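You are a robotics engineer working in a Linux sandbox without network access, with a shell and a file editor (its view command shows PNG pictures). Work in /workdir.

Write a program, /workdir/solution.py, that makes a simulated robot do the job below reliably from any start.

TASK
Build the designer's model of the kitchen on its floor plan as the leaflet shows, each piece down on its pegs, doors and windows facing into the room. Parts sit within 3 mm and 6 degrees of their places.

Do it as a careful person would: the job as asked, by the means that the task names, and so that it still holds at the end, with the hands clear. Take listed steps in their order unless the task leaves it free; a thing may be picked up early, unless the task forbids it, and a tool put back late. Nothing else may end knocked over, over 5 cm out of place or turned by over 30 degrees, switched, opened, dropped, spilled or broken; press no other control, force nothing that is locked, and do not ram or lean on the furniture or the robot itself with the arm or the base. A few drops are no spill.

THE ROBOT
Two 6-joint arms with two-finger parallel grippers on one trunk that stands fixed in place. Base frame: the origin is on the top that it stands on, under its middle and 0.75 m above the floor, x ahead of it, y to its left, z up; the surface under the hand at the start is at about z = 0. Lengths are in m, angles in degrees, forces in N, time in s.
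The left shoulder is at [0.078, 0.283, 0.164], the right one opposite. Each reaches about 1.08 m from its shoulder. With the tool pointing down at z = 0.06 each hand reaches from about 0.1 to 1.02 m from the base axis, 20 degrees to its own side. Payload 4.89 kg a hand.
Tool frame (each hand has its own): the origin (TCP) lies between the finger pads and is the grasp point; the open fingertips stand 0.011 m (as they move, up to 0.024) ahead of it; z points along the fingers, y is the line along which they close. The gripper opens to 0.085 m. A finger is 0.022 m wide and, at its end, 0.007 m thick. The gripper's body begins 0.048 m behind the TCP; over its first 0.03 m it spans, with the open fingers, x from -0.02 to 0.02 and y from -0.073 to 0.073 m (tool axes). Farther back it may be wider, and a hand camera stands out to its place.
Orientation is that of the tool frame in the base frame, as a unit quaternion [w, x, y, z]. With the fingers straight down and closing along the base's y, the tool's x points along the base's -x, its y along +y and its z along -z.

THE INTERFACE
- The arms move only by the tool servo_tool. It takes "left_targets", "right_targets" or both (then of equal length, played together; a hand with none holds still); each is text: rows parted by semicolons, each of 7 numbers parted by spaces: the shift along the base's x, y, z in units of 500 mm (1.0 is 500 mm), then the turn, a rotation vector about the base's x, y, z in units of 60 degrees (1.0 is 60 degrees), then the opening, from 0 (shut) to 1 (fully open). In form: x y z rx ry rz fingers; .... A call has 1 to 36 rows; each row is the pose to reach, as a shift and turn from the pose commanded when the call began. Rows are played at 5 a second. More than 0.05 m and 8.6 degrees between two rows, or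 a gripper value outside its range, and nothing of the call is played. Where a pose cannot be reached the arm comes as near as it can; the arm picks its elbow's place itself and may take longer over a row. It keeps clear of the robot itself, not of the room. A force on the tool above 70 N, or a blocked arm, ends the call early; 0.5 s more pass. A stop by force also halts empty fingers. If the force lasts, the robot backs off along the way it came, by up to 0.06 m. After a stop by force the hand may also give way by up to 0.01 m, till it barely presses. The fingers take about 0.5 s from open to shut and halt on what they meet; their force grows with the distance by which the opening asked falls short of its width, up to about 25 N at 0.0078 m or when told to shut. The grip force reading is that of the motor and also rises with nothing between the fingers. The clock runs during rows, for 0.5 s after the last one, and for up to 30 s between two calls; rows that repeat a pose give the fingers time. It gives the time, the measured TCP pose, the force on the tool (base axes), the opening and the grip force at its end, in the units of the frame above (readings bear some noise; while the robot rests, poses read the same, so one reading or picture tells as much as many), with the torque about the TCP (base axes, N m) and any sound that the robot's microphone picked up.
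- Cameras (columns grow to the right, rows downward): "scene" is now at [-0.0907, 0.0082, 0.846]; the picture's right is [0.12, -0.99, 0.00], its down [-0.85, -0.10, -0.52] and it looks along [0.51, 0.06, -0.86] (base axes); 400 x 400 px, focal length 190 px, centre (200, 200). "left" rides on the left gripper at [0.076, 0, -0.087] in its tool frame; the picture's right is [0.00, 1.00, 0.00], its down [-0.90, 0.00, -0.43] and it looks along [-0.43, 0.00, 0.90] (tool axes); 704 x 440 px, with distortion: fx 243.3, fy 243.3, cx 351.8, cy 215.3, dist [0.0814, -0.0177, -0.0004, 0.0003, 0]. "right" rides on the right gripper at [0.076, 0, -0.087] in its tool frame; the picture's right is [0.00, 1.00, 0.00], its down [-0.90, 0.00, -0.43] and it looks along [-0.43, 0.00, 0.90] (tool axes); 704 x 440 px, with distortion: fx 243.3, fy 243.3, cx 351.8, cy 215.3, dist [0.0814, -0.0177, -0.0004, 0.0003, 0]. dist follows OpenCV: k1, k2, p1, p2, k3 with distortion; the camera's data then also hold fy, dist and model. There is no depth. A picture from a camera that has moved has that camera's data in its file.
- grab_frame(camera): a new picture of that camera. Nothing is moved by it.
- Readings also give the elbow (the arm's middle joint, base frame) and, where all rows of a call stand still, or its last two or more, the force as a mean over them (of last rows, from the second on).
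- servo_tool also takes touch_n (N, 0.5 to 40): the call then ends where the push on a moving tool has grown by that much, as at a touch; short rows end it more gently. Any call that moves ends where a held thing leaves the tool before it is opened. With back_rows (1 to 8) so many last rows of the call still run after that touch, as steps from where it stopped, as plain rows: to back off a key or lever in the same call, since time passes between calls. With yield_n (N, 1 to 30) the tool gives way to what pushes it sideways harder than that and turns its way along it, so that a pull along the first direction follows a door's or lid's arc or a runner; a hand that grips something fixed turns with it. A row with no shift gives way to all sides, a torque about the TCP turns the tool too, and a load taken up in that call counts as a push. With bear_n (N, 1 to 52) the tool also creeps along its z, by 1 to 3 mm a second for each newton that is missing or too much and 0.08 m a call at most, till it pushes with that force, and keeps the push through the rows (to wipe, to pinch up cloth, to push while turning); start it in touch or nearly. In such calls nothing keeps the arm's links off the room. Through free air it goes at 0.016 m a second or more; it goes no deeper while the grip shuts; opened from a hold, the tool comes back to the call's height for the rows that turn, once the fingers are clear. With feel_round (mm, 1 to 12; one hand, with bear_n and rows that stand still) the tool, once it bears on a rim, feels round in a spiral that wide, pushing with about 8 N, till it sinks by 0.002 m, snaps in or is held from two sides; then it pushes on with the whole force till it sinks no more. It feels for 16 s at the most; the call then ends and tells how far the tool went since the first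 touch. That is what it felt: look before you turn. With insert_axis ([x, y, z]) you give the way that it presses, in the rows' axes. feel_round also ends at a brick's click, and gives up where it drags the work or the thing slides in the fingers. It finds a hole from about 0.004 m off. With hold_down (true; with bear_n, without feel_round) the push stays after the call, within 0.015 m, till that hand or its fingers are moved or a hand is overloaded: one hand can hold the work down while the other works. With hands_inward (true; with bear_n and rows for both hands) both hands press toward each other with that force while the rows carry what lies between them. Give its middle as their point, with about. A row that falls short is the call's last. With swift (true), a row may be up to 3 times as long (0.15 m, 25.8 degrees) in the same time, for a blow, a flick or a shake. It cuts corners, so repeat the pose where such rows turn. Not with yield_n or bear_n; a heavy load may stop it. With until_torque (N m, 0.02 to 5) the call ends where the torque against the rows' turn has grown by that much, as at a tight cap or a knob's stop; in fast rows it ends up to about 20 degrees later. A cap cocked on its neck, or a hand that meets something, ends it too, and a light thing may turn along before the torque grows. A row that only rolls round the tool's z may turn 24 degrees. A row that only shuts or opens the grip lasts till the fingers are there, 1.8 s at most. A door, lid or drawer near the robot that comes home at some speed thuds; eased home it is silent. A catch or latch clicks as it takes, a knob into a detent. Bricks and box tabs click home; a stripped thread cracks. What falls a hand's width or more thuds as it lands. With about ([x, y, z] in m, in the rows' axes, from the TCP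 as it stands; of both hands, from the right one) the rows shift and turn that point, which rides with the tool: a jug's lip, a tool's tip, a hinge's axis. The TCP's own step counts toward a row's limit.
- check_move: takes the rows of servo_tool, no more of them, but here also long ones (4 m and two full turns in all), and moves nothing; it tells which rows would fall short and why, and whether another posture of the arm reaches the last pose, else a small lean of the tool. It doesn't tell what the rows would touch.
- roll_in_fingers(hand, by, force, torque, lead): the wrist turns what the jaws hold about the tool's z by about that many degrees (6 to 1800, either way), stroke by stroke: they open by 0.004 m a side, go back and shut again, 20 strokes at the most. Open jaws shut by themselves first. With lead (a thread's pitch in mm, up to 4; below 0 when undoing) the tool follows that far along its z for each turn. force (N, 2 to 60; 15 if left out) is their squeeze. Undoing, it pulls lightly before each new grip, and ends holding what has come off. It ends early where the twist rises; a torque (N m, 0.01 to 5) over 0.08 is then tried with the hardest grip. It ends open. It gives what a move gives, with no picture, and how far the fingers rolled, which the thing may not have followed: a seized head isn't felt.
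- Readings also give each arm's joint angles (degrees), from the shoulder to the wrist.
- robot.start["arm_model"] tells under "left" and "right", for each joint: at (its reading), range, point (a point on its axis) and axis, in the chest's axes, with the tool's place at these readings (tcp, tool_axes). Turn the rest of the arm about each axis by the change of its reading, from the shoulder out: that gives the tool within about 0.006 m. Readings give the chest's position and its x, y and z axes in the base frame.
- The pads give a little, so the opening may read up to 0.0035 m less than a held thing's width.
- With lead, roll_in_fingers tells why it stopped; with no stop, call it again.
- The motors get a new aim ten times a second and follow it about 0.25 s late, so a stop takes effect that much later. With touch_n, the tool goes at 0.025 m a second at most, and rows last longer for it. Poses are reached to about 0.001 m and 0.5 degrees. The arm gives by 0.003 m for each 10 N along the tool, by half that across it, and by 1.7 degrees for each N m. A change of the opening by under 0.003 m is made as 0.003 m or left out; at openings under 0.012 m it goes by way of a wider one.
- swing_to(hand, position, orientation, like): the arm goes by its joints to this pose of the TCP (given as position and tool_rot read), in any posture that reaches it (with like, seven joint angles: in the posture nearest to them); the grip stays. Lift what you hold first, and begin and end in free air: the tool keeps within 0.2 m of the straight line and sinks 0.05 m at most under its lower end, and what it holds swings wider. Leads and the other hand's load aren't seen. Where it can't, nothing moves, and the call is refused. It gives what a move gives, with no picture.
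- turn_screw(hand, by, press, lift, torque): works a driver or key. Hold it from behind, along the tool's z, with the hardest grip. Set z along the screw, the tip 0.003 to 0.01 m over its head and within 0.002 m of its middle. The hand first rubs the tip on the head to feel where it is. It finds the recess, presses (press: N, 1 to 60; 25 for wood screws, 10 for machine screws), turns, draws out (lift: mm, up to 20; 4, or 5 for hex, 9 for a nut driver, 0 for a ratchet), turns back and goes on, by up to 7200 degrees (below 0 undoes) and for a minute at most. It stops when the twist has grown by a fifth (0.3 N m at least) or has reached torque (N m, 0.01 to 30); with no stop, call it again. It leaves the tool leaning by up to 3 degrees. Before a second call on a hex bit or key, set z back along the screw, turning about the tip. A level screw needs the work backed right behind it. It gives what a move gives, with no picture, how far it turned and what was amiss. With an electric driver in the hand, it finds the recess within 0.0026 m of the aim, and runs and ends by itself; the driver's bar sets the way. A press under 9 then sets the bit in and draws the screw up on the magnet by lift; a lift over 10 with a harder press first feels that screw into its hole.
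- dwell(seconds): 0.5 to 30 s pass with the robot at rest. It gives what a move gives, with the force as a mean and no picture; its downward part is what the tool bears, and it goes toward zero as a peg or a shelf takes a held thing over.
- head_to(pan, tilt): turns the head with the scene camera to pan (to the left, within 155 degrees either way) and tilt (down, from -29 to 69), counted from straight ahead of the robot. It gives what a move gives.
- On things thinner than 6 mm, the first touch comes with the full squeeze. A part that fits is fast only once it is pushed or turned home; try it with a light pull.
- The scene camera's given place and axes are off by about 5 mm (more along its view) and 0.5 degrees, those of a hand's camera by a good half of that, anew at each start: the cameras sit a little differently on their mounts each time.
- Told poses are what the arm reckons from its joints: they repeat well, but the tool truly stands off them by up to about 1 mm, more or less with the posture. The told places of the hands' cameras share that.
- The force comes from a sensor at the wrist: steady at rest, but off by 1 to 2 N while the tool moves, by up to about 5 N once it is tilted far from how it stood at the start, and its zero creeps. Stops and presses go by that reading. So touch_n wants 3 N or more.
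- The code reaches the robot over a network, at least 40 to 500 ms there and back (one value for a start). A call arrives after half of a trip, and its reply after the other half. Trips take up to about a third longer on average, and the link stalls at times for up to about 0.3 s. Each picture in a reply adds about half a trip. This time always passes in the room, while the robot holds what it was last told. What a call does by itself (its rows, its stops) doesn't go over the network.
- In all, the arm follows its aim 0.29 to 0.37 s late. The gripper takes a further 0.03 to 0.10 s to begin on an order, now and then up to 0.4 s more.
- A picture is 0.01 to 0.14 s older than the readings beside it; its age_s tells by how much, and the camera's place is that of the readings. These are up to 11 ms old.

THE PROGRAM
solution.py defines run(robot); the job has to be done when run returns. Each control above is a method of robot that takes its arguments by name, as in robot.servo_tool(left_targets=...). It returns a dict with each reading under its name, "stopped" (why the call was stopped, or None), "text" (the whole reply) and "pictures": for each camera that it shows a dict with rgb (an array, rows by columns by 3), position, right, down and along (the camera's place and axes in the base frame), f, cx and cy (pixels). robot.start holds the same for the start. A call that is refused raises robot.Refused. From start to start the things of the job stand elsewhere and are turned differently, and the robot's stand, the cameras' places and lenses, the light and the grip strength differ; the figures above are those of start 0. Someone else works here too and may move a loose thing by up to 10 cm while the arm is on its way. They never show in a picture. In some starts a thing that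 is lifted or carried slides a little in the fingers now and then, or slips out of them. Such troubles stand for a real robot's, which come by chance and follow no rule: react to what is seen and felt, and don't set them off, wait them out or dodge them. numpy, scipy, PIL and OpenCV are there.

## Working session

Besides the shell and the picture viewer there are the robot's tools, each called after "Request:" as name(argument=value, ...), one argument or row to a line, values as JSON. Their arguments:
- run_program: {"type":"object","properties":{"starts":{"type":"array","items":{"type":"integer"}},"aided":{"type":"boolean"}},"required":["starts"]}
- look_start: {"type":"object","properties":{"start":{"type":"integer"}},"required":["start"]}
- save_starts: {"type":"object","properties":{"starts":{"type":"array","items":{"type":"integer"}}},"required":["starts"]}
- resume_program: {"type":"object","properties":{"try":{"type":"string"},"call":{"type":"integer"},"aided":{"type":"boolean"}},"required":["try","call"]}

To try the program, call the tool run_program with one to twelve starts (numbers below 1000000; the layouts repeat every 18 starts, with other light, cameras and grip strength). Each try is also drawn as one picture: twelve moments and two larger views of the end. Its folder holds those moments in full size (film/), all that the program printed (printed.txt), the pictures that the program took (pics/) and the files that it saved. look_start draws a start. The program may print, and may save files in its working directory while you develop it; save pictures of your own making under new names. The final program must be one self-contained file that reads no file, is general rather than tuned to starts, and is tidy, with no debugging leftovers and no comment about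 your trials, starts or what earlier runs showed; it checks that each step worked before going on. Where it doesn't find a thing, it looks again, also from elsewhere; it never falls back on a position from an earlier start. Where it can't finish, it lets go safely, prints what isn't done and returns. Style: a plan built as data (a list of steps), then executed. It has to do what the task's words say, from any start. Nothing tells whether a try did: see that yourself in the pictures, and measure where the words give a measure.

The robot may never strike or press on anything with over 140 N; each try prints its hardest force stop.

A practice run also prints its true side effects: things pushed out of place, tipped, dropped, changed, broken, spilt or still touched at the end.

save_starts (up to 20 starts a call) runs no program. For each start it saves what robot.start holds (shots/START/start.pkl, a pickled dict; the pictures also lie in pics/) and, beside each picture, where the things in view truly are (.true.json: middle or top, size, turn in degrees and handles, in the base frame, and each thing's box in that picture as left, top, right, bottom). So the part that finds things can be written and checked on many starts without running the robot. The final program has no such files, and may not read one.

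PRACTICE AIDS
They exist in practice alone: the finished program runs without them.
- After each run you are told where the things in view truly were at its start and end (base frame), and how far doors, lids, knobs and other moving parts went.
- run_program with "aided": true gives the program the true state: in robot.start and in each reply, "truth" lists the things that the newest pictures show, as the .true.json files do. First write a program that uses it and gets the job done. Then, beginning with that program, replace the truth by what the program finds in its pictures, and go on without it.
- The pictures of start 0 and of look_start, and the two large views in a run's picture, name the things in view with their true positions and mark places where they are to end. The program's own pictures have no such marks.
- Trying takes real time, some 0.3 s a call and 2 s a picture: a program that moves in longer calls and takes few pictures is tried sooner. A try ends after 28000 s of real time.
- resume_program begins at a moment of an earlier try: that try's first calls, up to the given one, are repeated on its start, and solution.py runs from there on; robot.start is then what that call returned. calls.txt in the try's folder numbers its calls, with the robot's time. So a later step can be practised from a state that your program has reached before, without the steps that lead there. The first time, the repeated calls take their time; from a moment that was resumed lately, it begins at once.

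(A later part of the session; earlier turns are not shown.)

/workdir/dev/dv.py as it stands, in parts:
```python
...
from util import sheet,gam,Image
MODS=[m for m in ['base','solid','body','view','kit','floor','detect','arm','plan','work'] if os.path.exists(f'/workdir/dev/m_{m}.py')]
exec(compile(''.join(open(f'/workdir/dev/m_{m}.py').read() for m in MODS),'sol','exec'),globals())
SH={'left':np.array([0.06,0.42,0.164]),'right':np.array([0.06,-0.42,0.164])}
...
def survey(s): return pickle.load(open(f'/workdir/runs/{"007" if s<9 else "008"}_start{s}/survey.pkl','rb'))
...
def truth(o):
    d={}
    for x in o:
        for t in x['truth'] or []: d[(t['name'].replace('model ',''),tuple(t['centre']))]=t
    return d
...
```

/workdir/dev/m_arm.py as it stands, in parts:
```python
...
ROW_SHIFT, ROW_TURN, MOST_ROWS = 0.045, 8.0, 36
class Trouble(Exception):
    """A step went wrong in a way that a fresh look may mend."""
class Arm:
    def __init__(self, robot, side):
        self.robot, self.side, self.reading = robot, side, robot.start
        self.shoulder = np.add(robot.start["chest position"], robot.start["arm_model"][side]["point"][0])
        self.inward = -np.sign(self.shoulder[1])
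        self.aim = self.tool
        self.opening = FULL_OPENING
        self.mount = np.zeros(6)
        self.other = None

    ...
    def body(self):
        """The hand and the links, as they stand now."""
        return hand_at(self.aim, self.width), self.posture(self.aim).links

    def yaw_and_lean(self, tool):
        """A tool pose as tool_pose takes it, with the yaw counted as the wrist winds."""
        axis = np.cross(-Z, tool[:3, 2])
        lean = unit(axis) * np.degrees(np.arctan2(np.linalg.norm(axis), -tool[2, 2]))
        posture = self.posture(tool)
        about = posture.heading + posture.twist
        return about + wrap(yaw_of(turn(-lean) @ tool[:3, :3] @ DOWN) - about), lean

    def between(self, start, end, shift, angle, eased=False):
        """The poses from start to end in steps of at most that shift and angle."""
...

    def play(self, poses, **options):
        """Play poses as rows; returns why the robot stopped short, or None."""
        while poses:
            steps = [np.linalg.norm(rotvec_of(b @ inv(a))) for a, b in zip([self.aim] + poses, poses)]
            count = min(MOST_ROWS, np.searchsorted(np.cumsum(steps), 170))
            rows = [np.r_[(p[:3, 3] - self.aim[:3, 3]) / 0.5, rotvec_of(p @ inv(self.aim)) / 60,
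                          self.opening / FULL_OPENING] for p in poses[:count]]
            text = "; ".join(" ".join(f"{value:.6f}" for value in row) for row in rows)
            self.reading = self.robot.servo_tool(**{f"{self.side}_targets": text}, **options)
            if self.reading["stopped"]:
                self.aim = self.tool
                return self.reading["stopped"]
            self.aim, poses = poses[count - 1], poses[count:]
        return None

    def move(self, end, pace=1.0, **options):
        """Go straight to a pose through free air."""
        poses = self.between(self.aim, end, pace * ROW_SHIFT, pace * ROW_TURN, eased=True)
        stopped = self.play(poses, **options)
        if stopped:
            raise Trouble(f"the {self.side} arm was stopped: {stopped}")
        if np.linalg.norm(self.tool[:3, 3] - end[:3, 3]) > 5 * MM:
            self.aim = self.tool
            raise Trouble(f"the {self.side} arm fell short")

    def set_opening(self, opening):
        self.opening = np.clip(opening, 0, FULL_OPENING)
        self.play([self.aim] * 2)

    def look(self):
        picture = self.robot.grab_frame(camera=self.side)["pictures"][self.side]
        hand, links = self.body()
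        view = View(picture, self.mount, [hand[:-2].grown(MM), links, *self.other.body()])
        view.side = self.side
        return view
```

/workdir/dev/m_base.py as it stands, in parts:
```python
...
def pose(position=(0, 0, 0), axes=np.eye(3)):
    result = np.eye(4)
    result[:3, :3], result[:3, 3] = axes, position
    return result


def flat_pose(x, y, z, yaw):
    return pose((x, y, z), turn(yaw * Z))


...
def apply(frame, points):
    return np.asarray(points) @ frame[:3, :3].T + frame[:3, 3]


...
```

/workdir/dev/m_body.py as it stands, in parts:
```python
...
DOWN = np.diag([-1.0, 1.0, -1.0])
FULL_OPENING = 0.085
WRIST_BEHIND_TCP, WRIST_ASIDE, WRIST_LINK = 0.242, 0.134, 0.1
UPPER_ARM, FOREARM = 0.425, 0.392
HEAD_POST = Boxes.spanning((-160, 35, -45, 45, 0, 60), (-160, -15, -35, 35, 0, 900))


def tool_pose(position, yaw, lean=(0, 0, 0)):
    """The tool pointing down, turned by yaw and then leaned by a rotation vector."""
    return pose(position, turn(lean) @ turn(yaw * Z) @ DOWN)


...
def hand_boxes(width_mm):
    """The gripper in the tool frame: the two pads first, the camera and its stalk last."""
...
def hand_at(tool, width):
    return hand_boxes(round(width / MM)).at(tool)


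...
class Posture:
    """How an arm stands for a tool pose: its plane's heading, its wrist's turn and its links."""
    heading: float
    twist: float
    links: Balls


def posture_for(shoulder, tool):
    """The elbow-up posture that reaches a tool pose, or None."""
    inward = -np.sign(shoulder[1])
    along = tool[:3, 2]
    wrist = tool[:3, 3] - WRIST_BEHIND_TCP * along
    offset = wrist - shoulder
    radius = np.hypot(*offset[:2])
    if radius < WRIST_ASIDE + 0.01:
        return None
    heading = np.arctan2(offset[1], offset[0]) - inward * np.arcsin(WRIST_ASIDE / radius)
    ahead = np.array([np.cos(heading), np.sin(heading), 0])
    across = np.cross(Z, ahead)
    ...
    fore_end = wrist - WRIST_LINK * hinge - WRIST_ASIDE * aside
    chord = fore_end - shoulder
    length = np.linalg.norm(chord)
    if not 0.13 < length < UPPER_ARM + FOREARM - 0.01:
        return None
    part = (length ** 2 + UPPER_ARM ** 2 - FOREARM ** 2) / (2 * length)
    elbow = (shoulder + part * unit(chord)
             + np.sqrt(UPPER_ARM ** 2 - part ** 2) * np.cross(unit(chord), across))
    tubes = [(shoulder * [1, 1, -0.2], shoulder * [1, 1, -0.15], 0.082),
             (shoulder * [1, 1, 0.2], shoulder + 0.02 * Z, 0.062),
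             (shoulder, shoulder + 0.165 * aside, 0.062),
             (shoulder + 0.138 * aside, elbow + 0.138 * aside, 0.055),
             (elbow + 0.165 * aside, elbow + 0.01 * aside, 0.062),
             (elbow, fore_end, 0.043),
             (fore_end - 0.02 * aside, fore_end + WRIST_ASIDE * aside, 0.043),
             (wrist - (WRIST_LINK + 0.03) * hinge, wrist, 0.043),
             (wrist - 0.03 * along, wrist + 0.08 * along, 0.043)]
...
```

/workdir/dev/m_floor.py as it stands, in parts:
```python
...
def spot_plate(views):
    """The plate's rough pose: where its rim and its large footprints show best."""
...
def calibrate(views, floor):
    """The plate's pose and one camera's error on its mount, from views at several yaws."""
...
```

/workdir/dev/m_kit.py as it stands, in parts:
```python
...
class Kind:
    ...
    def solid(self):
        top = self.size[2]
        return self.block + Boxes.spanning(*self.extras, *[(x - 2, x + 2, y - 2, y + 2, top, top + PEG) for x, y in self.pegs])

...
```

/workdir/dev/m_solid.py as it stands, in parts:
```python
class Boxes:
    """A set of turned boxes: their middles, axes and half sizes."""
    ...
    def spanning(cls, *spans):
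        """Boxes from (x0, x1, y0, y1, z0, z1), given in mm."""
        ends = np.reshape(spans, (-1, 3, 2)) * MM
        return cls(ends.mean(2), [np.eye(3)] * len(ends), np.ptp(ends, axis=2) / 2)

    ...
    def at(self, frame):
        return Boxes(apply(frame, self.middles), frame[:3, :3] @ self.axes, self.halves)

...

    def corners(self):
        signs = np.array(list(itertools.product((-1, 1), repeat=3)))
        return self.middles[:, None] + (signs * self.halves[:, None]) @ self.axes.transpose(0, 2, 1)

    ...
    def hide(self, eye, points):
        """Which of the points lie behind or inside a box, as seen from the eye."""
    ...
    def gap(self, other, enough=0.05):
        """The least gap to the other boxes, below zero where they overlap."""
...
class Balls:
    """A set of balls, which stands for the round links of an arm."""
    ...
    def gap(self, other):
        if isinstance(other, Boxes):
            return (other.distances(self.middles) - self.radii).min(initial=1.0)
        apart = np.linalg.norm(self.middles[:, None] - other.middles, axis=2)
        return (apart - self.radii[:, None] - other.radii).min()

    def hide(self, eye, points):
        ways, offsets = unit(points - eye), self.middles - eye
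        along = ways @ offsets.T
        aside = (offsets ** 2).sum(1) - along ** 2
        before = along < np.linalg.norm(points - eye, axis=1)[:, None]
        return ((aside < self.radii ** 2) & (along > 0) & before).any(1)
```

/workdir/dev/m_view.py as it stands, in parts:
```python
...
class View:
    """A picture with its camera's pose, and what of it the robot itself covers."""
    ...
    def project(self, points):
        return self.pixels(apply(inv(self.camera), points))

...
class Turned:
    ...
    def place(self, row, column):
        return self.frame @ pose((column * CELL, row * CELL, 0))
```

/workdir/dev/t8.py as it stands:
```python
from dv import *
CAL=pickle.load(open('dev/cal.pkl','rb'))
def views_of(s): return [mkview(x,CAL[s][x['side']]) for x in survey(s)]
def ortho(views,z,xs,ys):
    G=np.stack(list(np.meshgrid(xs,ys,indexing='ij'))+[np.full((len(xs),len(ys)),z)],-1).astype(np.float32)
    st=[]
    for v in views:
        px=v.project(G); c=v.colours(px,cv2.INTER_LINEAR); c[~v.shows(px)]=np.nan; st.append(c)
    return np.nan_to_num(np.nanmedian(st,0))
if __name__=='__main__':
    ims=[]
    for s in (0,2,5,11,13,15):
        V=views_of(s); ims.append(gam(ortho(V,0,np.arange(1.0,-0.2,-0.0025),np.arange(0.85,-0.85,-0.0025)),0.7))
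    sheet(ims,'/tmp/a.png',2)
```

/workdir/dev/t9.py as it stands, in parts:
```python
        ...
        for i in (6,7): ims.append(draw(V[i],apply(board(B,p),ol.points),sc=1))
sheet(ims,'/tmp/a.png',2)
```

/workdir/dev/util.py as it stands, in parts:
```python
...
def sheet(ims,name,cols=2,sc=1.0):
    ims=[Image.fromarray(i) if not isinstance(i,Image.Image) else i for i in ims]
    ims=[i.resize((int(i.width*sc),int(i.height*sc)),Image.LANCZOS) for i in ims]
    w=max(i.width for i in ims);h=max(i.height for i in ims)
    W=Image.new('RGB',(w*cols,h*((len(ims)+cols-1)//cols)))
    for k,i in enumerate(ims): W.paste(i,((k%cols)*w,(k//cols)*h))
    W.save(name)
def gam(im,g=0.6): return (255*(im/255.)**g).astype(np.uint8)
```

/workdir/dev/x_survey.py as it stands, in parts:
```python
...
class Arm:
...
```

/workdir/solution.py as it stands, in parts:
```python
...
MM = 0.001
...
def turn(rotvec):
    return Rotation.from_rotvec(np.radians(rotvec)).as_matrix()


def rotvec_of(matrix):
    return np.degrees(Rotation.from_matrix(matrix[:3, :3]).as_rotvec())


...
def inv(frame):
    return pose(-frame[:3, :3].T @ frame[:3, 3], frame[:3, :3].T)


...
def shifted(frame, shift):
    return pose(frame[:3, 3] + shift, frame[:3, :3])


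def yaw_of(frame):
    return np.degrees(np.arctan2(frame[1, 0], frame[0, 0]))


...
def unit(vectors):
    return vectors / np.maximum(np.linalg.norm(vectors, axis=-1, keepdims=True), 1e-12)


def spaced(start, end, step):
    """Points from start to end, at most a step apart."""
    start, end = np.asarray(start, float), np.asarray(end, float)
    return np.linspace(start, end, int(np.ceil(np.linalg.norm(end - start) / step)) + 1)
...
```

```bash
cd /workdir; python - <<'E'
p='dev/m_arm.py'; s=open(p).read()
s=s.replace("        self.aim = self.tool\n        self.opening = FULL_OPENING","        self.opening = FULL_OPENING")
s=s.replace("hand_at(self.aim, self.width), self.posture(self.aim).links","hand_at(self.tool, self.width), self.posture(self.tool).links")
a=s.index("    def play"); b=s.index("    def look")
s=s[:a]+'''    def play(self, poses, **options):
        """Play poses as rows; returns why the robot stopped short, or None."""
        start = self.tool
        while poses:
            turns = [np.linalg.norm(rotvec_of(b @ inv(a))) for a, b in zip([start] + poses, poses)]
            count = min(MOST_ROWS, np.searchsorted(np.cumsum(turns), 170))
            rows = [np.r_[(row[:3, 3] - start[:3, 3]) / 0.5, rotvec_of(row @ inv(start)) / 60,
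                          self.opening / FULL_OPENING] for row in poses[:count]]
            text = "; ".join(" ".join(f"{value:.6f}" for value in row) for row in rows)
            self.reading = self.robot.servo_tool(**{f"{self.side}_targets": text}, **options)
            if self.reading["stopped"]:
                return self.reading["stopped"]
            start, poses = poses[count - 1], poses[count:]
        return None

    def move(self, end, pace=1.0, **options):
        """Go straight to a pose through free air."""
        poses = self.between(self.tool, end, pace * ROW_SHIFT, pace * ROW_TURN, eased=True)
        stopped = self.play(poses + [end], **options)
        if stopped:
            raise Trouble(f"the {self.side} arm was stopped: {stopped}")
        if np.linalg.norm(self.tool[:3, 3] - end[:3, 3]) > 5 * MM:
            raise Trouble(f"the {self.side} arm fell short")

    def set_opening(self, opening):
        self.opening = np.clip(opening, 0, FULL_OPENING)
        self.play([self.tool] * 2)

'''+s[b:]
open(p,'w').write(s)
p='dev/m_body.py'; s=open(p).read()
s=s.replace('''    heading: float
    twist: float
    links: Balls
''','''    heading: float
    twist: float
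    foot: Balls
    upper: Balls
    lower: Balls

    @property
    def links(self):
        return self.foot + self.upper + self.lower


def tubes(*parts):
    """Balls along tubes, each given by its two ends and its radius."""
    chains = [spaced(start, end, 0.5 * radius) for start, end, radius in parts]
    return Balls(np.vstack(chains), np.repeat([part[2] for part in parts], [len(chain) for chain in chains]))
''')
a=s.index("    tubes = [")
s=s[:a]+'''    foot = tubes((shoulder * [1, 1, -0.2], shoulder * [1, 1, -0.15], 0.082),
                 (shoulder * [1, 1, 0.2], shoulder + 0.02 * Z, 0.062))
    upper = tubes((shoulder, shoulder + 0.165 * aside, 0.062),
                  (shoulder + 0.138 * aside, elbow + 0.138 * aside, 0.055),
                  (elbow + 0.165 * aside, elbow + 0.01 * aside, 0.062))
    lower = tubes((elbow, fore_end, 0.043),
                  (fore_end - 0.02 * aside, fore_end + WRIST_ASIDE * aside, 0.043),
                  (wrist - (WRIST_LINK + 0.03) * hinge, wrist, 0.043),
                  (wrist - 0.03 * along, wrist + 0.08 * along, 0.043))
    return Posture(np.degrees(heading), twist, foot, upper, lower)
'''
s=s.replace("UPPER_ARM, FOREARM = 0.425, 0.392\n","UPPER_ARM, FOREARM = 0.425, 0.392\nCAMERA_AT = np.array([0.076, 0, -0.087])\n")
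open(p,'w').write(s)
p='dev/m_solid.py'; s=open(p).read()
s=s.replace('''    def corners(self):''','''    def widened(self, margin):
        """The boxes grown sideways only."""
        return Boxes(self.middles, self.axes, self.halves + margin * np.sqrt(np.maximum(1 - self.axes[:, 2] ** 2, 0)))

    def corners(self):''')
open(p,'w').write(s)
E
cat > dev/m_plan.py <<'E'


# ----------------------------------------------------------------------------
# Room to move in: clear poses, ways and places to look from
# ----------------------------------------------------------------------------

BOUNDS = Boxes.spanning((-1000, 1500, -1000, 1000, -100, 0), (-1000, 1500, -1000, -770, 0, 1500),
                        (-1000, 1500, 770, 1000, 0, 1500), (1000, 1500, -1000, 1000, 0, 1500))
TRAVEL_GAP, TIGHT_GAP, HIGHEST = 14 * MM, 1 * MM, 0.44
SIGHTS = unit(np.array([(-0.33, 0, 1), (-0.12, 0.55, 1), (-0.12, -0.55, 1), (0.05, 0, 1)]))


class Room:
    """What one arm has to keep clear of, with its fingers at a width and a load in its tool's frame."""

    def __init__(self, arm, things, width, load=Boxes()):
        self.arm, self.things, self.load = arm, things + BOUNDS, load
        self.hand = hand_boxes(round(width / MM))
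        self.other_hand, self.other_links = arm.other.body()

    def clear(self, tool, gap=TRAVEL_GAP, load_gap=None):
        """Whether the arm reaches a pose and leaves a gap to everything there."""
        hand, load = self.hand.at(tool), self.load.at(tool)
        load_gap = gap if load_gap is None else load_gap
        if hand.gap(self.things, gap) < gap or load.gap(self.things, abs(load_gap)) < load_gap:
            return False
        posture = self.arm.posture(tool)
        if posture is None or abs(posture.twist) > 170:
            return False
        moving, carried = posture.upper + posture.lower, hand + load
        return (moving.gap(self.things) > 4 * MM
                and (posture.foot + posture.upper).gap(carried) > 8 * MM
                and min(moving.gap(self.other_links), moving.gap(self.other_hand),
                        self.other_links.gap(carried), carried.gap(self.other_hand)) > 22 * MM)

    def passable(self, start, end, gap=TRAVEL_GAP, load_gap=None):
        if self.arm.posture(start) is None or self.arm.posture(end) is None:
            return False
        poses = self.arm.between(start, end, 12 * MM, 5)
        if not all(self.clear(poses[k], gap, load_gap) for k in np.argsort(np.arange(len(poses)) % 5, kind="stable")):
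            return False
        twists = [self.arm.posture(tool).twist for tool in [start] + poses]
        return np.abs(np.diff(twists)).max() < 30

    def way(self, start, goal):
        """The corners of a low, clear way to a goal, or None: straight there, or up, across and down."""
        if self.clear(start) and self.passable(start, goal):
            return [goal]
        detour = np.array([0.38, 0.45 * self.arm.shoulder[1], 0])
        for roundabout in (False, True):
            for height in np.arange(max(start[2, 3], goal[2, 3]), HIGHEST, 15 * MM):
                first, last = (shifted(end, (height - end[2, 3]) * Z) for end in (start, goal))
                if not (self.clear(first) and self.clear(last)):
                    continue
                corners = [first, tool_pose(detour + height * Z, 0), last] if roundabout else [first, last]
                if all(self.passable(a, b) for a, b in zip(corners, corners[1:])):
                    if all(self.passable(low, high, TIGHT_GAP, -TIGHT_GAP) for low, high in ((start, first), (goal, last))):
                        return [corner for corner, before in zip(corners + [goal], [start] + corners)
                                if not np.allclose(corner, before, atol=0.2 * MM)]
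                    break
        return None

    def vantage(self, target, distances, merit):
        """The way to the best reachable pose for a picture of a point; merit rates a camera's place."""
        start, options = self.arm.tool, []
        for distance, height, bearing in itertools.product(distances, (35, 48, 62, 78), range(0, 360, 20)):
            eye = target + distance * turn(bearing * Z) @ turn(-height * Y) @ X
            worth = merit(eye)
            for sight in SIGHTS if worth > 0 else ():
                tool = tool_seeing(eye, target, sight)
                if self.arm.posture(tool) is not None:
                    (yaw, lean), (start_yaw, _) = self.arm.yaw_and_lean(tool), self.arm.yaw_and_lean(start)
                    effort = abs(yaw - start_yaw) / 900 + np.linalg.norm(lean) / 200 + np.linalg.norm(tool[:3, 3] - start[:3, 3]) / 2
                    options.append((worth / (1 + effort), tool))
        for _, tool in sorted(options, key=lambda option: -option[0]):
            way = self.clear(tool, 20 * MM) and self.way(start, tool)
            if way:
                return way
        return None


def tool_seeing(eye, target, sight):
    """The least leaning tool pose whose camera, at the eye, has the target along a line of the tool's frame."""
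    wanted, level = unit(target - eye), DOWN @ sight
    yaw = np.degrees(np.arctan2(wanted[1], wanted[0]) - np.arctan2(level[1], level[0]))
    level = turn(yaw * Z) @ level
    tool = tool_pose((0, 0, 0), yaw, unit(np.cross(level, wanted)) * np.degrees(np.arccos(min(1, level @ wanted))))
    return shifted(tool, eye - tool[:3, :3] @ CAMERA_AT)
E
cat > dev/build.sh <<'E'
#!/bin/bash
# usage: build.sh [extra files]; concatenates the modules into solution.py
cd /workdir/dev
cat $(for m in base solid body view kit floor detect arm plan grip work; do [ -f m_$m.py ] && echo m_$m.py; done) "$@" > ../solution.py
python -c "import ast;ast.parse(open('/workdir/solution.py').read())"
E
chmod +x dev/build.sh; sed -i "s/'arm','plan','work'/'arm','plan','grip','work'/" dev/dv.py
cat > dev/t12.py <<'E'
from t8 import *
c=pickle.load(open('/tmp/cand0.pkl','rb')); o=survey(0); T=truth(o); out=[]
for k in dict.fromkeys(st.kind for st in PLAN):
    tt=[v for kk,v in T.items() if kk[0]==k.name]
    z=0.008 if max(k.size[:2])>200 or k is ARCH else 0
    if tt: out+=[(k.name,*t['centre'][:2],z,t['yaw']) for t in tt]
    else: p=c[0,k.name][0][1]; out.append((k.name,round(float(p[0,3]),3),round(float(p[1,3]),3),z,round(float(yaw_of(p)))))
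print('KNOWN=',out)
E
python dev/t12.py > /tmp/known.py; cat /tmp/known.py
```

```text
KNOWN= [('drawer chest', 0.277, -0.251, 0, -90.0), ('fridge', 0.669, 0.388, 0, -156.0), ('beadboard niche', 0.324, -0.195, 0, -90.0), ('fridge cupboard', 0.584, 0.354, 0, 147.0), ('pantry', 0.671, -0.247, 0, -13.0), ('pantry', 0.408, -0.303, 0, -100.0), ('china cupboard', 0.409, -0.217, 0, -100.0), ('crown molding', 0.156, -0.282, 0, 1.0), ('knee wall', 0.469, -0.248, 0, 84), ('island base', 0.325, 0.313, 0, -180.0), ('sink unit', 0.498, 0.364, 0, -168.0), ('balustrade', 0.539, -0.269, 0, 98), ('island top', 0.194, 0.339, 0, 15.0), ('sink counter', 0.414, 0.312, 0, 162.0), ('pedal bin', 0.624, -0.215, 0, 128.0), ('microwave', 0.21, -0.347, 0, 34.0), ('arch', 0.294, 0.476, 0.008, 4.0), ('hutch wall', 0.29, 0.526, 0.008, 4.0), ('patio door wall', 0.468, -0.415, 0.008, 88), ('window wall', 0.466, -0.466, 0.008, 90)]
```

```bash
cd /workdir; cat /tmp/known.py > dev/x_close.py; cat >> dev/x_close.py <<'E'
import pickle,time
def run(robot):
    arms={k:Arm(robot,k) for k in ('left','right')}
    arms['left'].other,arms['right'].other=arms['right'],arms['left']
    def side_pose(a,x,yaw,tilt,z):
        s=a.inward
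        w=np.array([x,s*(-0.29+(x-0.025)*0.268),z+0.242*np.cos(np.radians(tilt))])
        R=tool_pose((0,0,0),yaw*s,-tilt*s*X)[:3,:3]
        return pose(w+0.242*R[:,2],R)
    for a in arms.values(): a.move(shifted(a.tool,(0,0,0.33-a.tool[2,3])))
    arms['left'].move(tool_pose((0.5,0.33,0.33),0))
    out=[]
    for side in ('right','left'):
        a=arms[side]; s=a.inward; V=[]
        for T in (tool_pose((0.34,0,0.28),0,10*Y),tool_pose((0.33,-0.02*s,0.19),-90*s),tool_pose((0.33,0.02*s,0.19),90*s),tool_pose((0.27,-0.03*s,0.24),180)):
            a.move(T); V.append(a.look())
        F,a.mount,sh=calibrate(V,spot_plate(V)); print(side,a.mount,sh,F[:2,3],yaw_of(F))
        a.move(tool_pose((0.35,-0.3*s,0.3),0))
    kinds={st.kind.name:st.kind for st in PLAN}
    P=[(kinds[n],flat_pose(x,y,z,yaw)) for n,x,y,z,yaw in KNOWN]
    things=HEAD_POST+LEAFLET_SOLID.at(F@flat_pose(0.006,0.165,0,1.6))+Boxes.spanning((*PLATE_SPAN,0,26)).at(F)
    for k,p in P: things+=k.solid.at(p)
    for k,p in P:
        a=arms['left' if p[1,3]>0 else 'right']
        for n in (X,Y,-X,-Y):
            half=np.array(k.size)*MM/2; c=apply(p,half*Z); N=p[:3,:3]@n
            t=np.cross(n,Z)
            pts=apply(p,[n*(half+0.0005)+t*half*u+Z*half*(1+w) for u in (-.8,-.4,0,.4,.8) for w in (-.8,-.4,0,.4,.8)])
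            def merit(eye): return (~things.hide(eye,pts)*np.maximum(unit(eye-pts)@N,0)/np.linalg.norm(eye-pts,axis=1)**2).sum()
            t0=time.time()
            way=Room(a,things,a.width).vantage(c,(0.15,0.19,0.24) if max(k.size)<120 else (0.2,0.26),merit)
            if not way: print('no way',k.name,n); continue
            t0=time.time()-t0
            for T in way: a.move(T)
            v=a.look(); v.rgb=v.rgb.astype(np.uint8)
            out.append((k.name,p,n,dict(v.__dict__)))
            if t0>3: print(k.name,n,'plan',round(t0,1))
    pickle.dump(out,open('close.pkl','wb'))
E
dev/build.sh x_close.py
```

```text
(no output)
```

Request:
run_program(
  starts=[0],
)

```text
start 0: the program crashed; ended at 80 s after 28 calls; force stops 0; side effects: none; picture: runs/009_start0/film.png
truly, at the start (base frame, m): model floor middle [0.346, 0.046, 0.013], turned -89.0 degrees; model drawer chest middle [0.277, -0.251, 0.028], turned -90.0 degrees; model beadboard niche middle [0.324, -0.195, 0.017], turned -90.0 degrees; model china cupboard middle [0.409, -0.217, 0.024], turned -100.0 degrees; model pantry middle [0.671, -0.247, 0.066], turned -13.0 degrees; model pantry middle [0.408, -0.303, 0.066], turned -100.0 degrees; model crown molding middle [0.156, -0.282, 0.006], turned 1.0 degrees; model fridge middle [0.669, 0.388, 0.052], turned -156.0 degrees; model fridge cupboard middle [0.584, 0.354, 0.016], turned 147.0 degrees; model island base middle [0.325, 0.313, 0.025], turned -180.0 degrees; model island top middle [0.194, 0.339, 0.005], turned 15.0 degrees; model sink unit middle [0.498, 0.364, 0.024], turned -168.0 degrees; model sink counter middle [0.414, 0.312, 0.012], turned 162.0 degrees; model microwave middle [0.21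, -0.347, 0.009], turned 34.0 degrees; model pedal bin middle [0.624, -0.215, 0.012], turned 128.0 degrees; model hutch wall middle [0.29, 0.526, 0.078], turned 4.0 degrees
truly, at the end (base frame, m): model floor middle [0.346, 0.046, 0.013], turned -89.0 degrees; model drawer chest middle [0.277, -0.251, 0.028], turned -90.0 degrees; model beadboard niche middle [0.324, -0.195, 0.017], turned -90.0 degrees; model china cupboard middle [0.409, -0.217, 0.024], turned -100.0 degrees; model pantry middle [0.671, -0.247, 0.066], turned -13.0 degrees; model pantry middle [0.408, -0.303, 0.066], turned -100.0 degrees; model crown molding middle [0.156, -0.282, 0.006], turned 1.0 degrees; model fridge middle [0.669, 0.388, 0.052], turned -156.0 degrees; model fridge cupboard middle [0.584, 0.354, 0.016], turned 147.0 degrees; model island base middle [0.325, 0.313, 0.025], turned -180.0 degrees; model island top middle [0.194, 0.339, 0.005], turned 15.0 degrees; model sink unit middle [0.498, 0.364, 0.024], turned -168.0 degrees; model sink counter middle [0.414, 0.312, 0.012], turned 162.0 degrees; model microwave middle [0.21, -0.347, 0.009], turned 34.0 degrees; model hutch wall middle [0.29, 0.526, 0.078], turned 4.0 degrees; model arch middle [0.294, 0.476, 0.078], turned 4.0 degrees
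right [0.00096056 0.00128388 0.00377148 0.0791491  0.08861674 0.01129411] 0.9806190338443738 [0.3455436  0.04530922] -89.17481012310857
left [-9.47533825e-04 -3.45689508e-04  8.58340186e-05 -1.04717939e-01
 -2.84916021e-03 -2.45927072e-02] 0.9859357060849598 [0.3457528  0.04445536] -89.11492031992562
Traceback (most recent call last):
  File "solution.py", line 894, in run
    for T in way: a.move(T)
                  ~~~~~~^^^
  File "solution.py", line 760, in move
    raise Trouble(f"the {self.side} arm fell short")
<run_path>.Trouble: the right arm fell short
```

View /workdir/runs/009_start0/film.png

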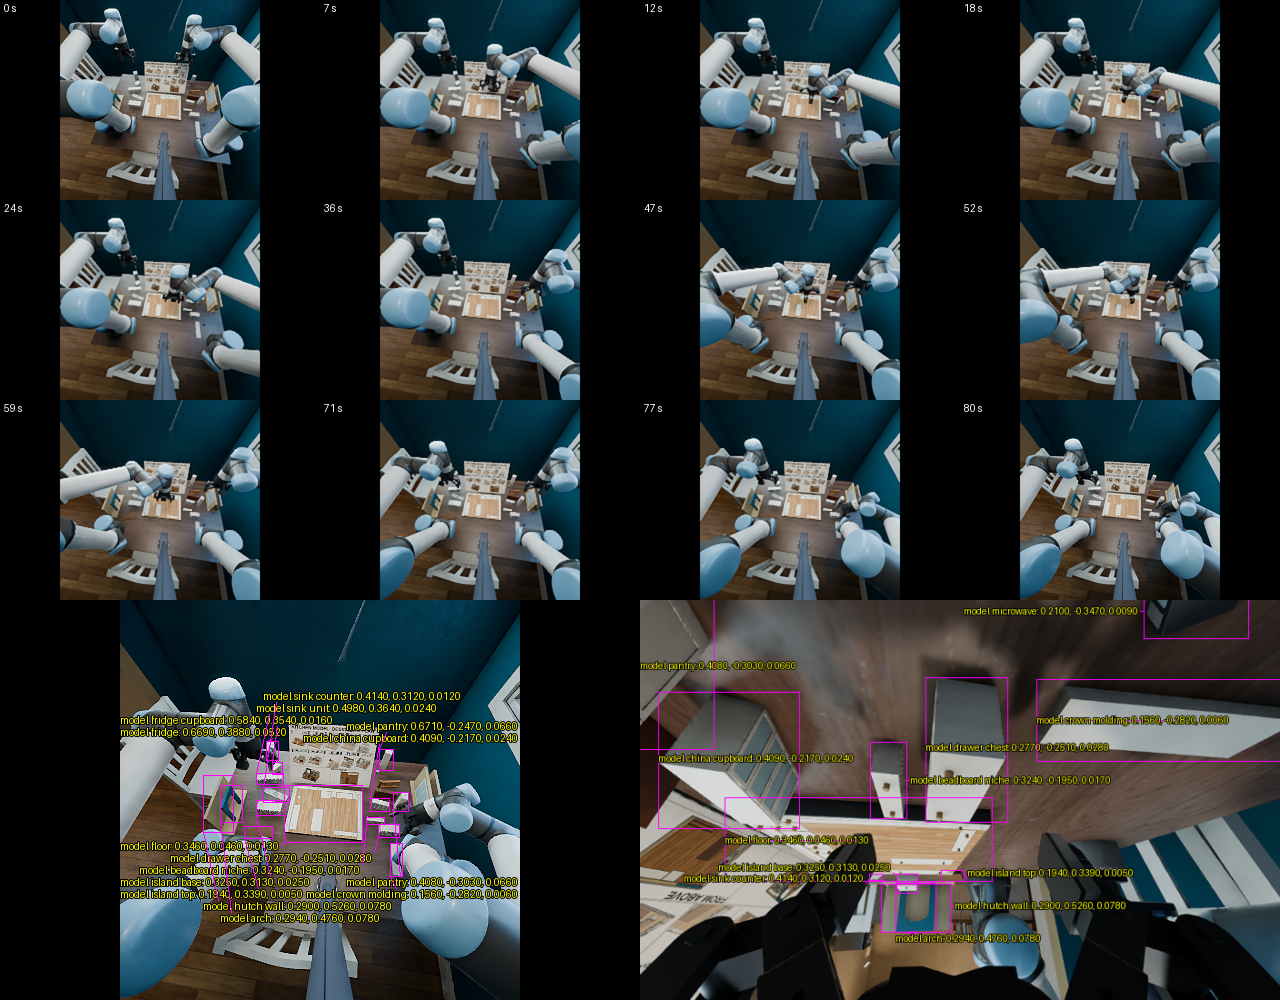

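```bash
cd /workdir; python - <<'E'
p='dev/x_close.py'; s=open(p).read()
s=s.replace("            for T in way: a.move(T)\n","""            try:
                for T in way: a.move(T)
            except Trouble as e:
                P_=a.posture(T)
                print(e,k.name,n,'goal',T[:3,3].round(3),a.yaw_and_lean(T),round(P_.heading),round(P_.twist),'at',a.tool[:3,3],a.reading[a.side+'_joint angles'],a.reading['text'][:400].split('left_position')[0])
""")
open(p,'w').write(s)
E
dev/build.sh x_close.py
```

```text
(no output)
```

Request:
run_program(
  starts=[0],
)

```text
start 0: the program ran to its end; ended at 653 s after 265 calls; force stops 0; side effects: none; picture: runs/010_start0/film.png
truly, at the start (base frame, m): model floor middle [0.346, 0.046, 0.013], turned -89.0 degrees; model drawer chest middle [0.277, -0.251, 0.028], turned -90.0 degrees; model beadboard niche middle [0.324, -0.195, 0.017], turned -90.0 degrees; model china cupboard middle [0.409, -0.217, 0.024], turned -100.0 degrees; model pantry middle [0.671, -0.247, 0.066], turned -13.0 degrees; model pantry middle [0.408, -0.303, 0.066], turned -100.0 degrees; model crown molding middle [0.156, -0.282, 0.006], turned 1.0 degrees; model fridge middle [0.669, 0.388, 0.052], turned -156.0 degrees; model fridge cupboard middle [0.584, 0.354, 0.016], turned 147.0 degrees; model island base middle [0.325, 0.313, 0.025], turned -180.0 degrees; model island top middle [0.194, 0.339, 0.005], turned 15.0 degrees; model sink unit middle [0.498, 0.364, 0.024], turned -168.0 degrees; model sink counter middle [0.414, 0.312, 0.012], turned 162.0 degrees; model microwave middle [0.21, -0.347, 0.009], turned 34.0 degrees; model pedal bin middle [0.624, -0.215, 0.012], turned 128.0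 degrees; model hutch wall middle [0.29, 0.526, 0.078], turned 4.0 degrees
truly, at the end (base frame, m): model floor middle [0.346, 0.046, 0.013], turned -89.0 degrees; model drawer chest middle [0.277, -0.251, 0.028], turned -90.0 degrees; model beadboard niche middle [0.324, -0.195, 0.017], turned -90.0 degrees; model china cupboard middle [0.409, -0.217, 0.024], turned -100.0 degrees; model pantry middle [0.671, -0.247, 0.066], turned -13.0 degrees; model pantry middle [0.408, -0.303, 0.066], turned -100.0 degrees; model crown molding middle [0.156, -0.282, 0.006], turned 1.0 degrees; model fridge middle [0.669, 0.388, 0.052], turned -156.0 degrees; model fridge cupboard middle [0.584, 0.354, 0.016], turned 147.0 degrees; model island base middle [0.325, 0.313, 0.025], turned -180.0 degrees; model island top middle [0.194, 0.339, 0.005], turned 15.0 degrees; model sink unit middle [0.498, 0.364, 0.024], turned -168.0 degrees; model sink counter middle [0.414, 0.312, 0.012], turned 162.0 degrees; model hutch wall middle [0.29, 0.526, 0.078], turned 4.0 degrees; model arch middle [0.294, 0.476, 0.078], turned 4.0 degrees; model patio door wall middle [0.467, -0.414, 0.071], turned -91.0 degrees
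right [0.00104484 0.00124312 0.00381954 0.06541513 0.04273025 0.10951178] 0.984131563762262 [0.34565688 0.04521374] -89.28526017391312
left [-6.17941440e-04 -3.28584662e-04 -4.53913879e-05 -1.26303944e-01
  1.02471365e-02 -1.92209307e-01] 0.9723581917650447 [0.34553116 0.04469733] -88.95924418140766
the right arm fell short drawer chest [0. 1. 0.] goal [ 0.279 -0.26   0.102] (np.float64(100.0023524037106), array([35.95149679,  6.37481032, -0.        ])) -29 135 at [ 0.2787 -0.26    0.087 ] [-29.0, -31.4, 0.0, 152.6, 96.1, 62.5, -135.2] time: 83.1

the right arm fell short beadboard niche [-0. -1. -0.] goal [ 0.314 -0.195  0.075] (np.float64(-1.0658141036401503e-14), array([-8.29849715e-15, -3.67371101e+01,  0.00000000e+00])) 32 -26 at [ 0.3143 -0.1943  0.0915] [32.6, -5.7, 0.0, 159.1, 184.3, 109.5, 29.2] time: 159.1

the left arm fell short island base [1. 0. 0.] goal [0.317 0.307 0.083] (np.float64(39.999999999999986), array([ 23.61415916, -28.14225902,   0.        ])) -23 57 at [0.3171 0.307  0.093 ] [22.7, -14.3, 0.0, 159.3, 163.9, 122.1, 57.1] time: 343.9

the left arm fell short island top [-1. -0. -0.] goal [0.155 0.306 0.177] (np.float64(40.0), array([ 23.61415916, -28.14225902,   0.        ])) -54 95 at [0.2178 0.3416 0.1769] [3.9, -66.6, 0.0, 151.0, 101.2, 106.0, 8.6] time: 443.7

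the left arm fell short sink counter [1. 0. 0.] goal [0.315 0.386 0.072] (np.float64(77.6919841825721), array([-6.81696858e-15, -1.26231551e+01,  0.00000000e+00])) 31 47 at [0.281  0.3573 0.0791] [-7.6, -37.9, 0.0, 158.6, 129.3, 100.2, 76.2] time: 452.1

no way microwave [1. 0. 0.]
no way microwave [0. 1. 0.]
the left arm fell short arch [-1. -0. -0.] goal [0.256 0.347 0.121] (np.float64(-37.69198418257208), array([ 16.47024663, -19.62847559,   0.        ])) -3 -38 at [0.2562 0.3479 0.1347] [2.7, -57.2, 0.0, 158.3, 120.7, 107.1, -38.0] time: 566.0

the right arm fell short patio door wall [0. 1. 0.] goal [ 0.356 -0.341  0.114] (np.float64(77.6919841825721), array([-6.50240527e-15, -2.56231551e+01,  0.00000000e+00])) -18 94 at [ 0.3563 -0.3412  0.1278] [-18.0, -41.7, 0.0, 158.4, 141.1, 82.2, -94.3] time: 616.0
```

```bash
cd /workdir; cat > dev/t13.py <<'E'
from dv import *
st=pickle.load(open('shots/0/start.pkl','rb'))
def fk(side,q):
    m=st['arm_model'][side]; T=pose(m['tcp'],np.array(m['tool_axes']).T); G=np.eye(4)
    for a,a0,p,ax in zip(q,m['at'],m['point'],m['axis']):
        if np.linalg.norm(ax)>0.5: G=G@pose(p)@pose((0,0,0),turn((a-a0)*unit(np.array(ax))))@pose(-np.array(p))
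    return shifted(G@T,(0,0,0.164))
for side,q in [('right',[-29.0,-31.4,0.0,152.6,96.1,62.5,-135.2]),('right',[32.6,-5.7,0.0,159.1,184.3,109.5,29.2]),('left',[22.7,-14.3,0.0,159.3,163.9,122.1,57.1]),('left',[3.9,-66.6,0.0,151.0,101.2,106.0,8.6]),('left',[-7.6,-37.9,0.0,158.6,129.3,100.2,76.2]),('left',[2.7,-57.2,0.0,158.3,120.7,107.1,-38.0]),('right',[-18.0,-41.7,0.0,158.4,141.1,82.2,-94.3])]:
    T=fk(side,q); T[:3,:3]=Rotation.from_matrix(T[:3,:3]).as_matrix(); P=posture_for(SH[side],T)
    L=P.lower; U=P.upper+P.foot
    far=np.linalg.norm(L.middles-L.middles[0],axis=1)>0.25
    print(T[:3,3].round(3),round(Balls(L.middles[far],L.radii[far]).gap(U),3),round(U.gap(hand_at(T,0.085)),3),round(L.gap(hand_at(T,0.085)[-1:]),3))
E
python dev/t13.py
```

```text
[ 0.278 -0.26   0.087] 0.066 0.014 0.033
[ 0.315 -0.194  0.092] 0.015 0.149 0.033
[0.317 0.307 0.093] 0.011 0.131 0.033
[0.218 0.342 0.177] 0.073 0.013 0.033
[0.281 0.358 0.079] 0.019 0.069 0.033
[0.256 0.348 0.134] 0.023 0.033 0.033
[ 0.357 -0.341  0.128] 0.018 0.098 0.033
```

```bash
cd /workdir; cat > dev/t14.py <<'E'
from dv import *
def closeviews():
    out=[]
    for n,p,N,d in pickle.load(open('runs/010_start0/close.pkl','rb')):
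        v=View.__new__(View); v.__dict__.update(d); v.rgb=v.rgb.astype(np.float32); out.append((n,p,N,v))
    return out
KD={st.kind.name:st.kind for st in PLAN}
def crop(v,pts,size=330,g=0.7,pad=8):
    px=v.project(pts); c=(px.min(0)+px.max(0))/2; r=np.ptp(px,axis=0).max()/2+pad; sc=size/2/r
    M=np.array([[sc,0,size/2-sc*c[0]],[0,sc,size/2-sc*c[1]]])
    return gam(np.clip(cv2.warpAffine(v.rgb,M,(size,size),flags=cv2.INTER_CUBIC),0,255),g),M
if __name__=='__main__':
    C=closeviews(); ims=[]
    for n,p,N,v in C:
        if any(a in n for a in sys.argv[1:]):
            im,M=crop(v,KD[n].solid.at(p).corners().reshape(-1,3)); im=np.ascontiguousarray(im)
            cv2.putText(im,n[:8]+' '+('+x' if N[0]>0.5 else '-x' if N[0]<-.5 else '+y' if N[1]>0 else '-y'),(2,12),0,0.45,(255,255,0)); ims.append(im)
    sheet(ims,'/tmp/a.png',4)
E
python dev/t14.py crown knee balus counter 'island top'
```

```text
(no output)
```

View /tmp/a.png

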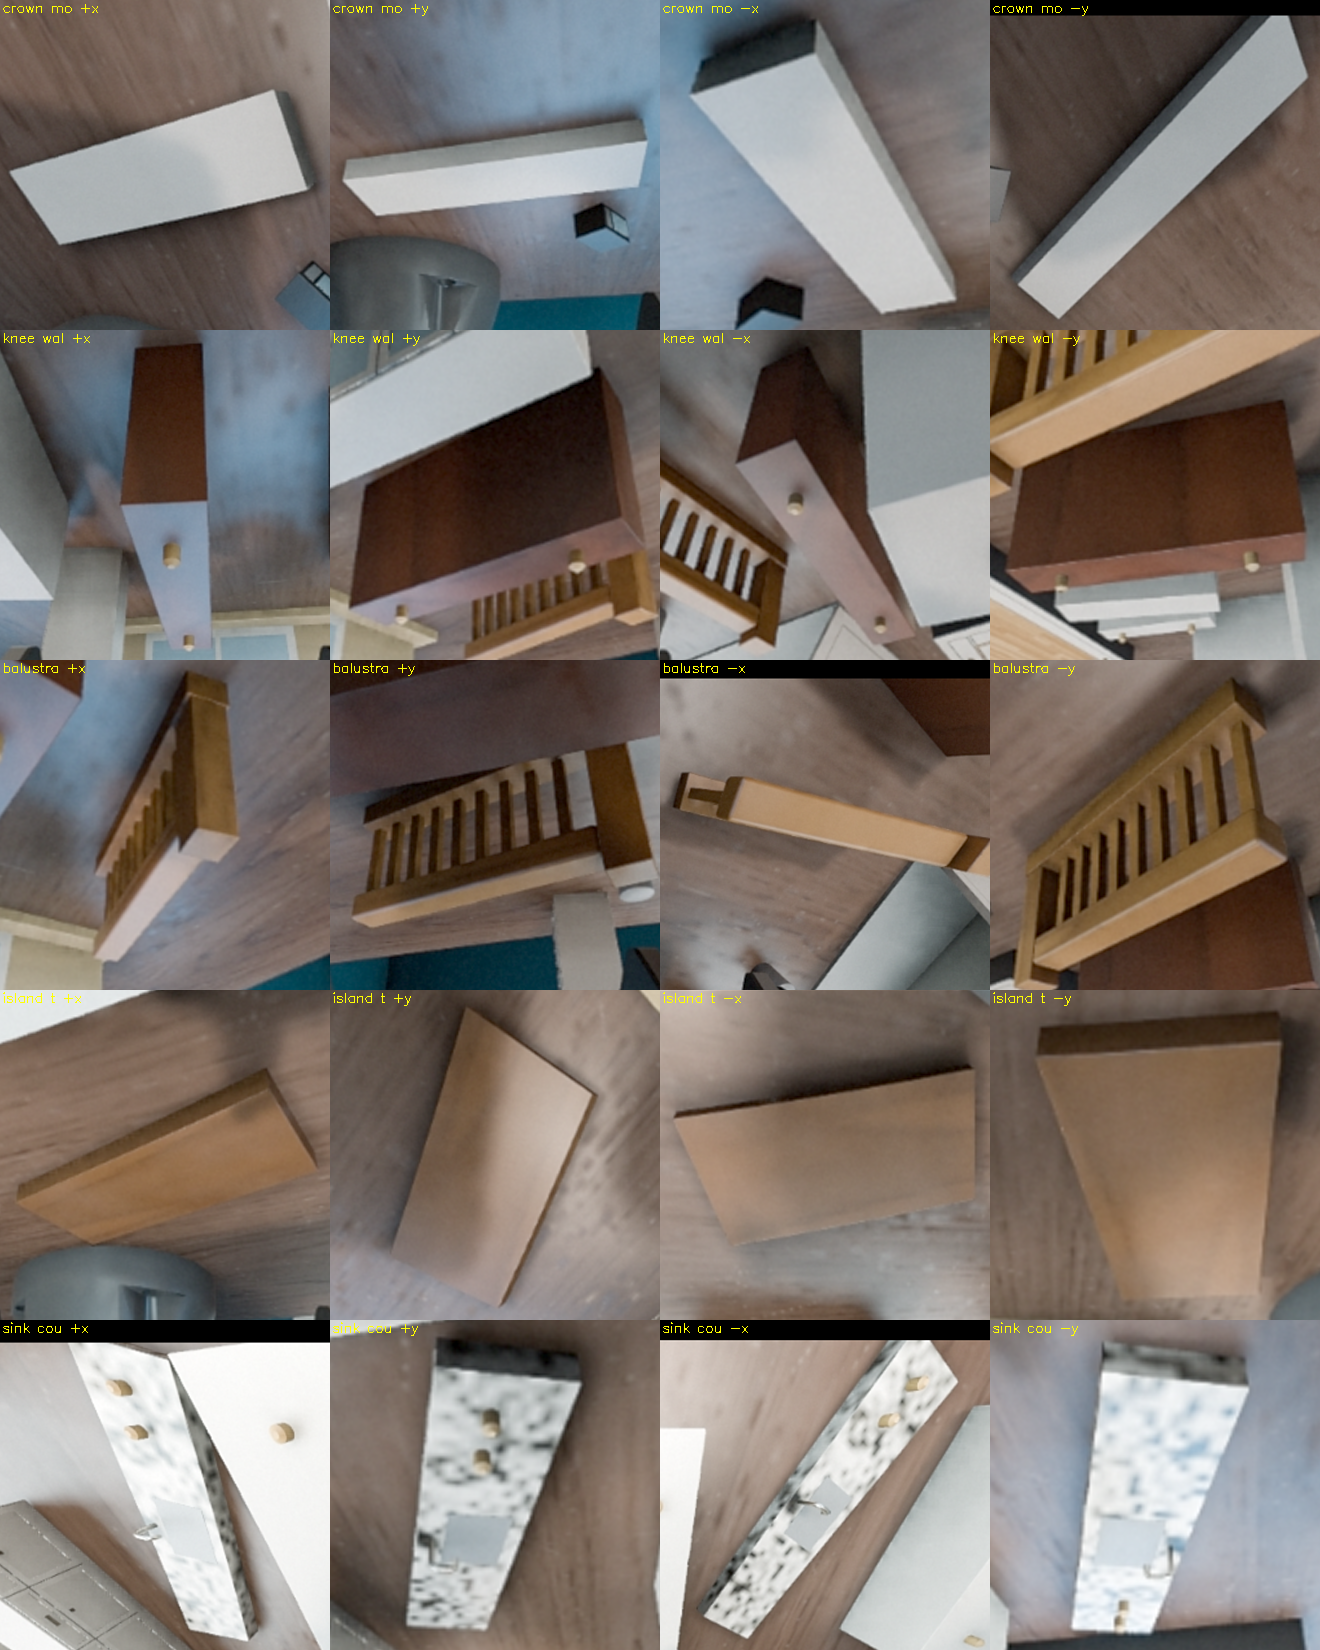

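```bash
cd /workdir; python dev/t14.py chest niche china fridge; cp /tmp/a.png /tmp/b.png;  python dev/t14.py pantry base unit bin micro
```

```text
(no output)
```

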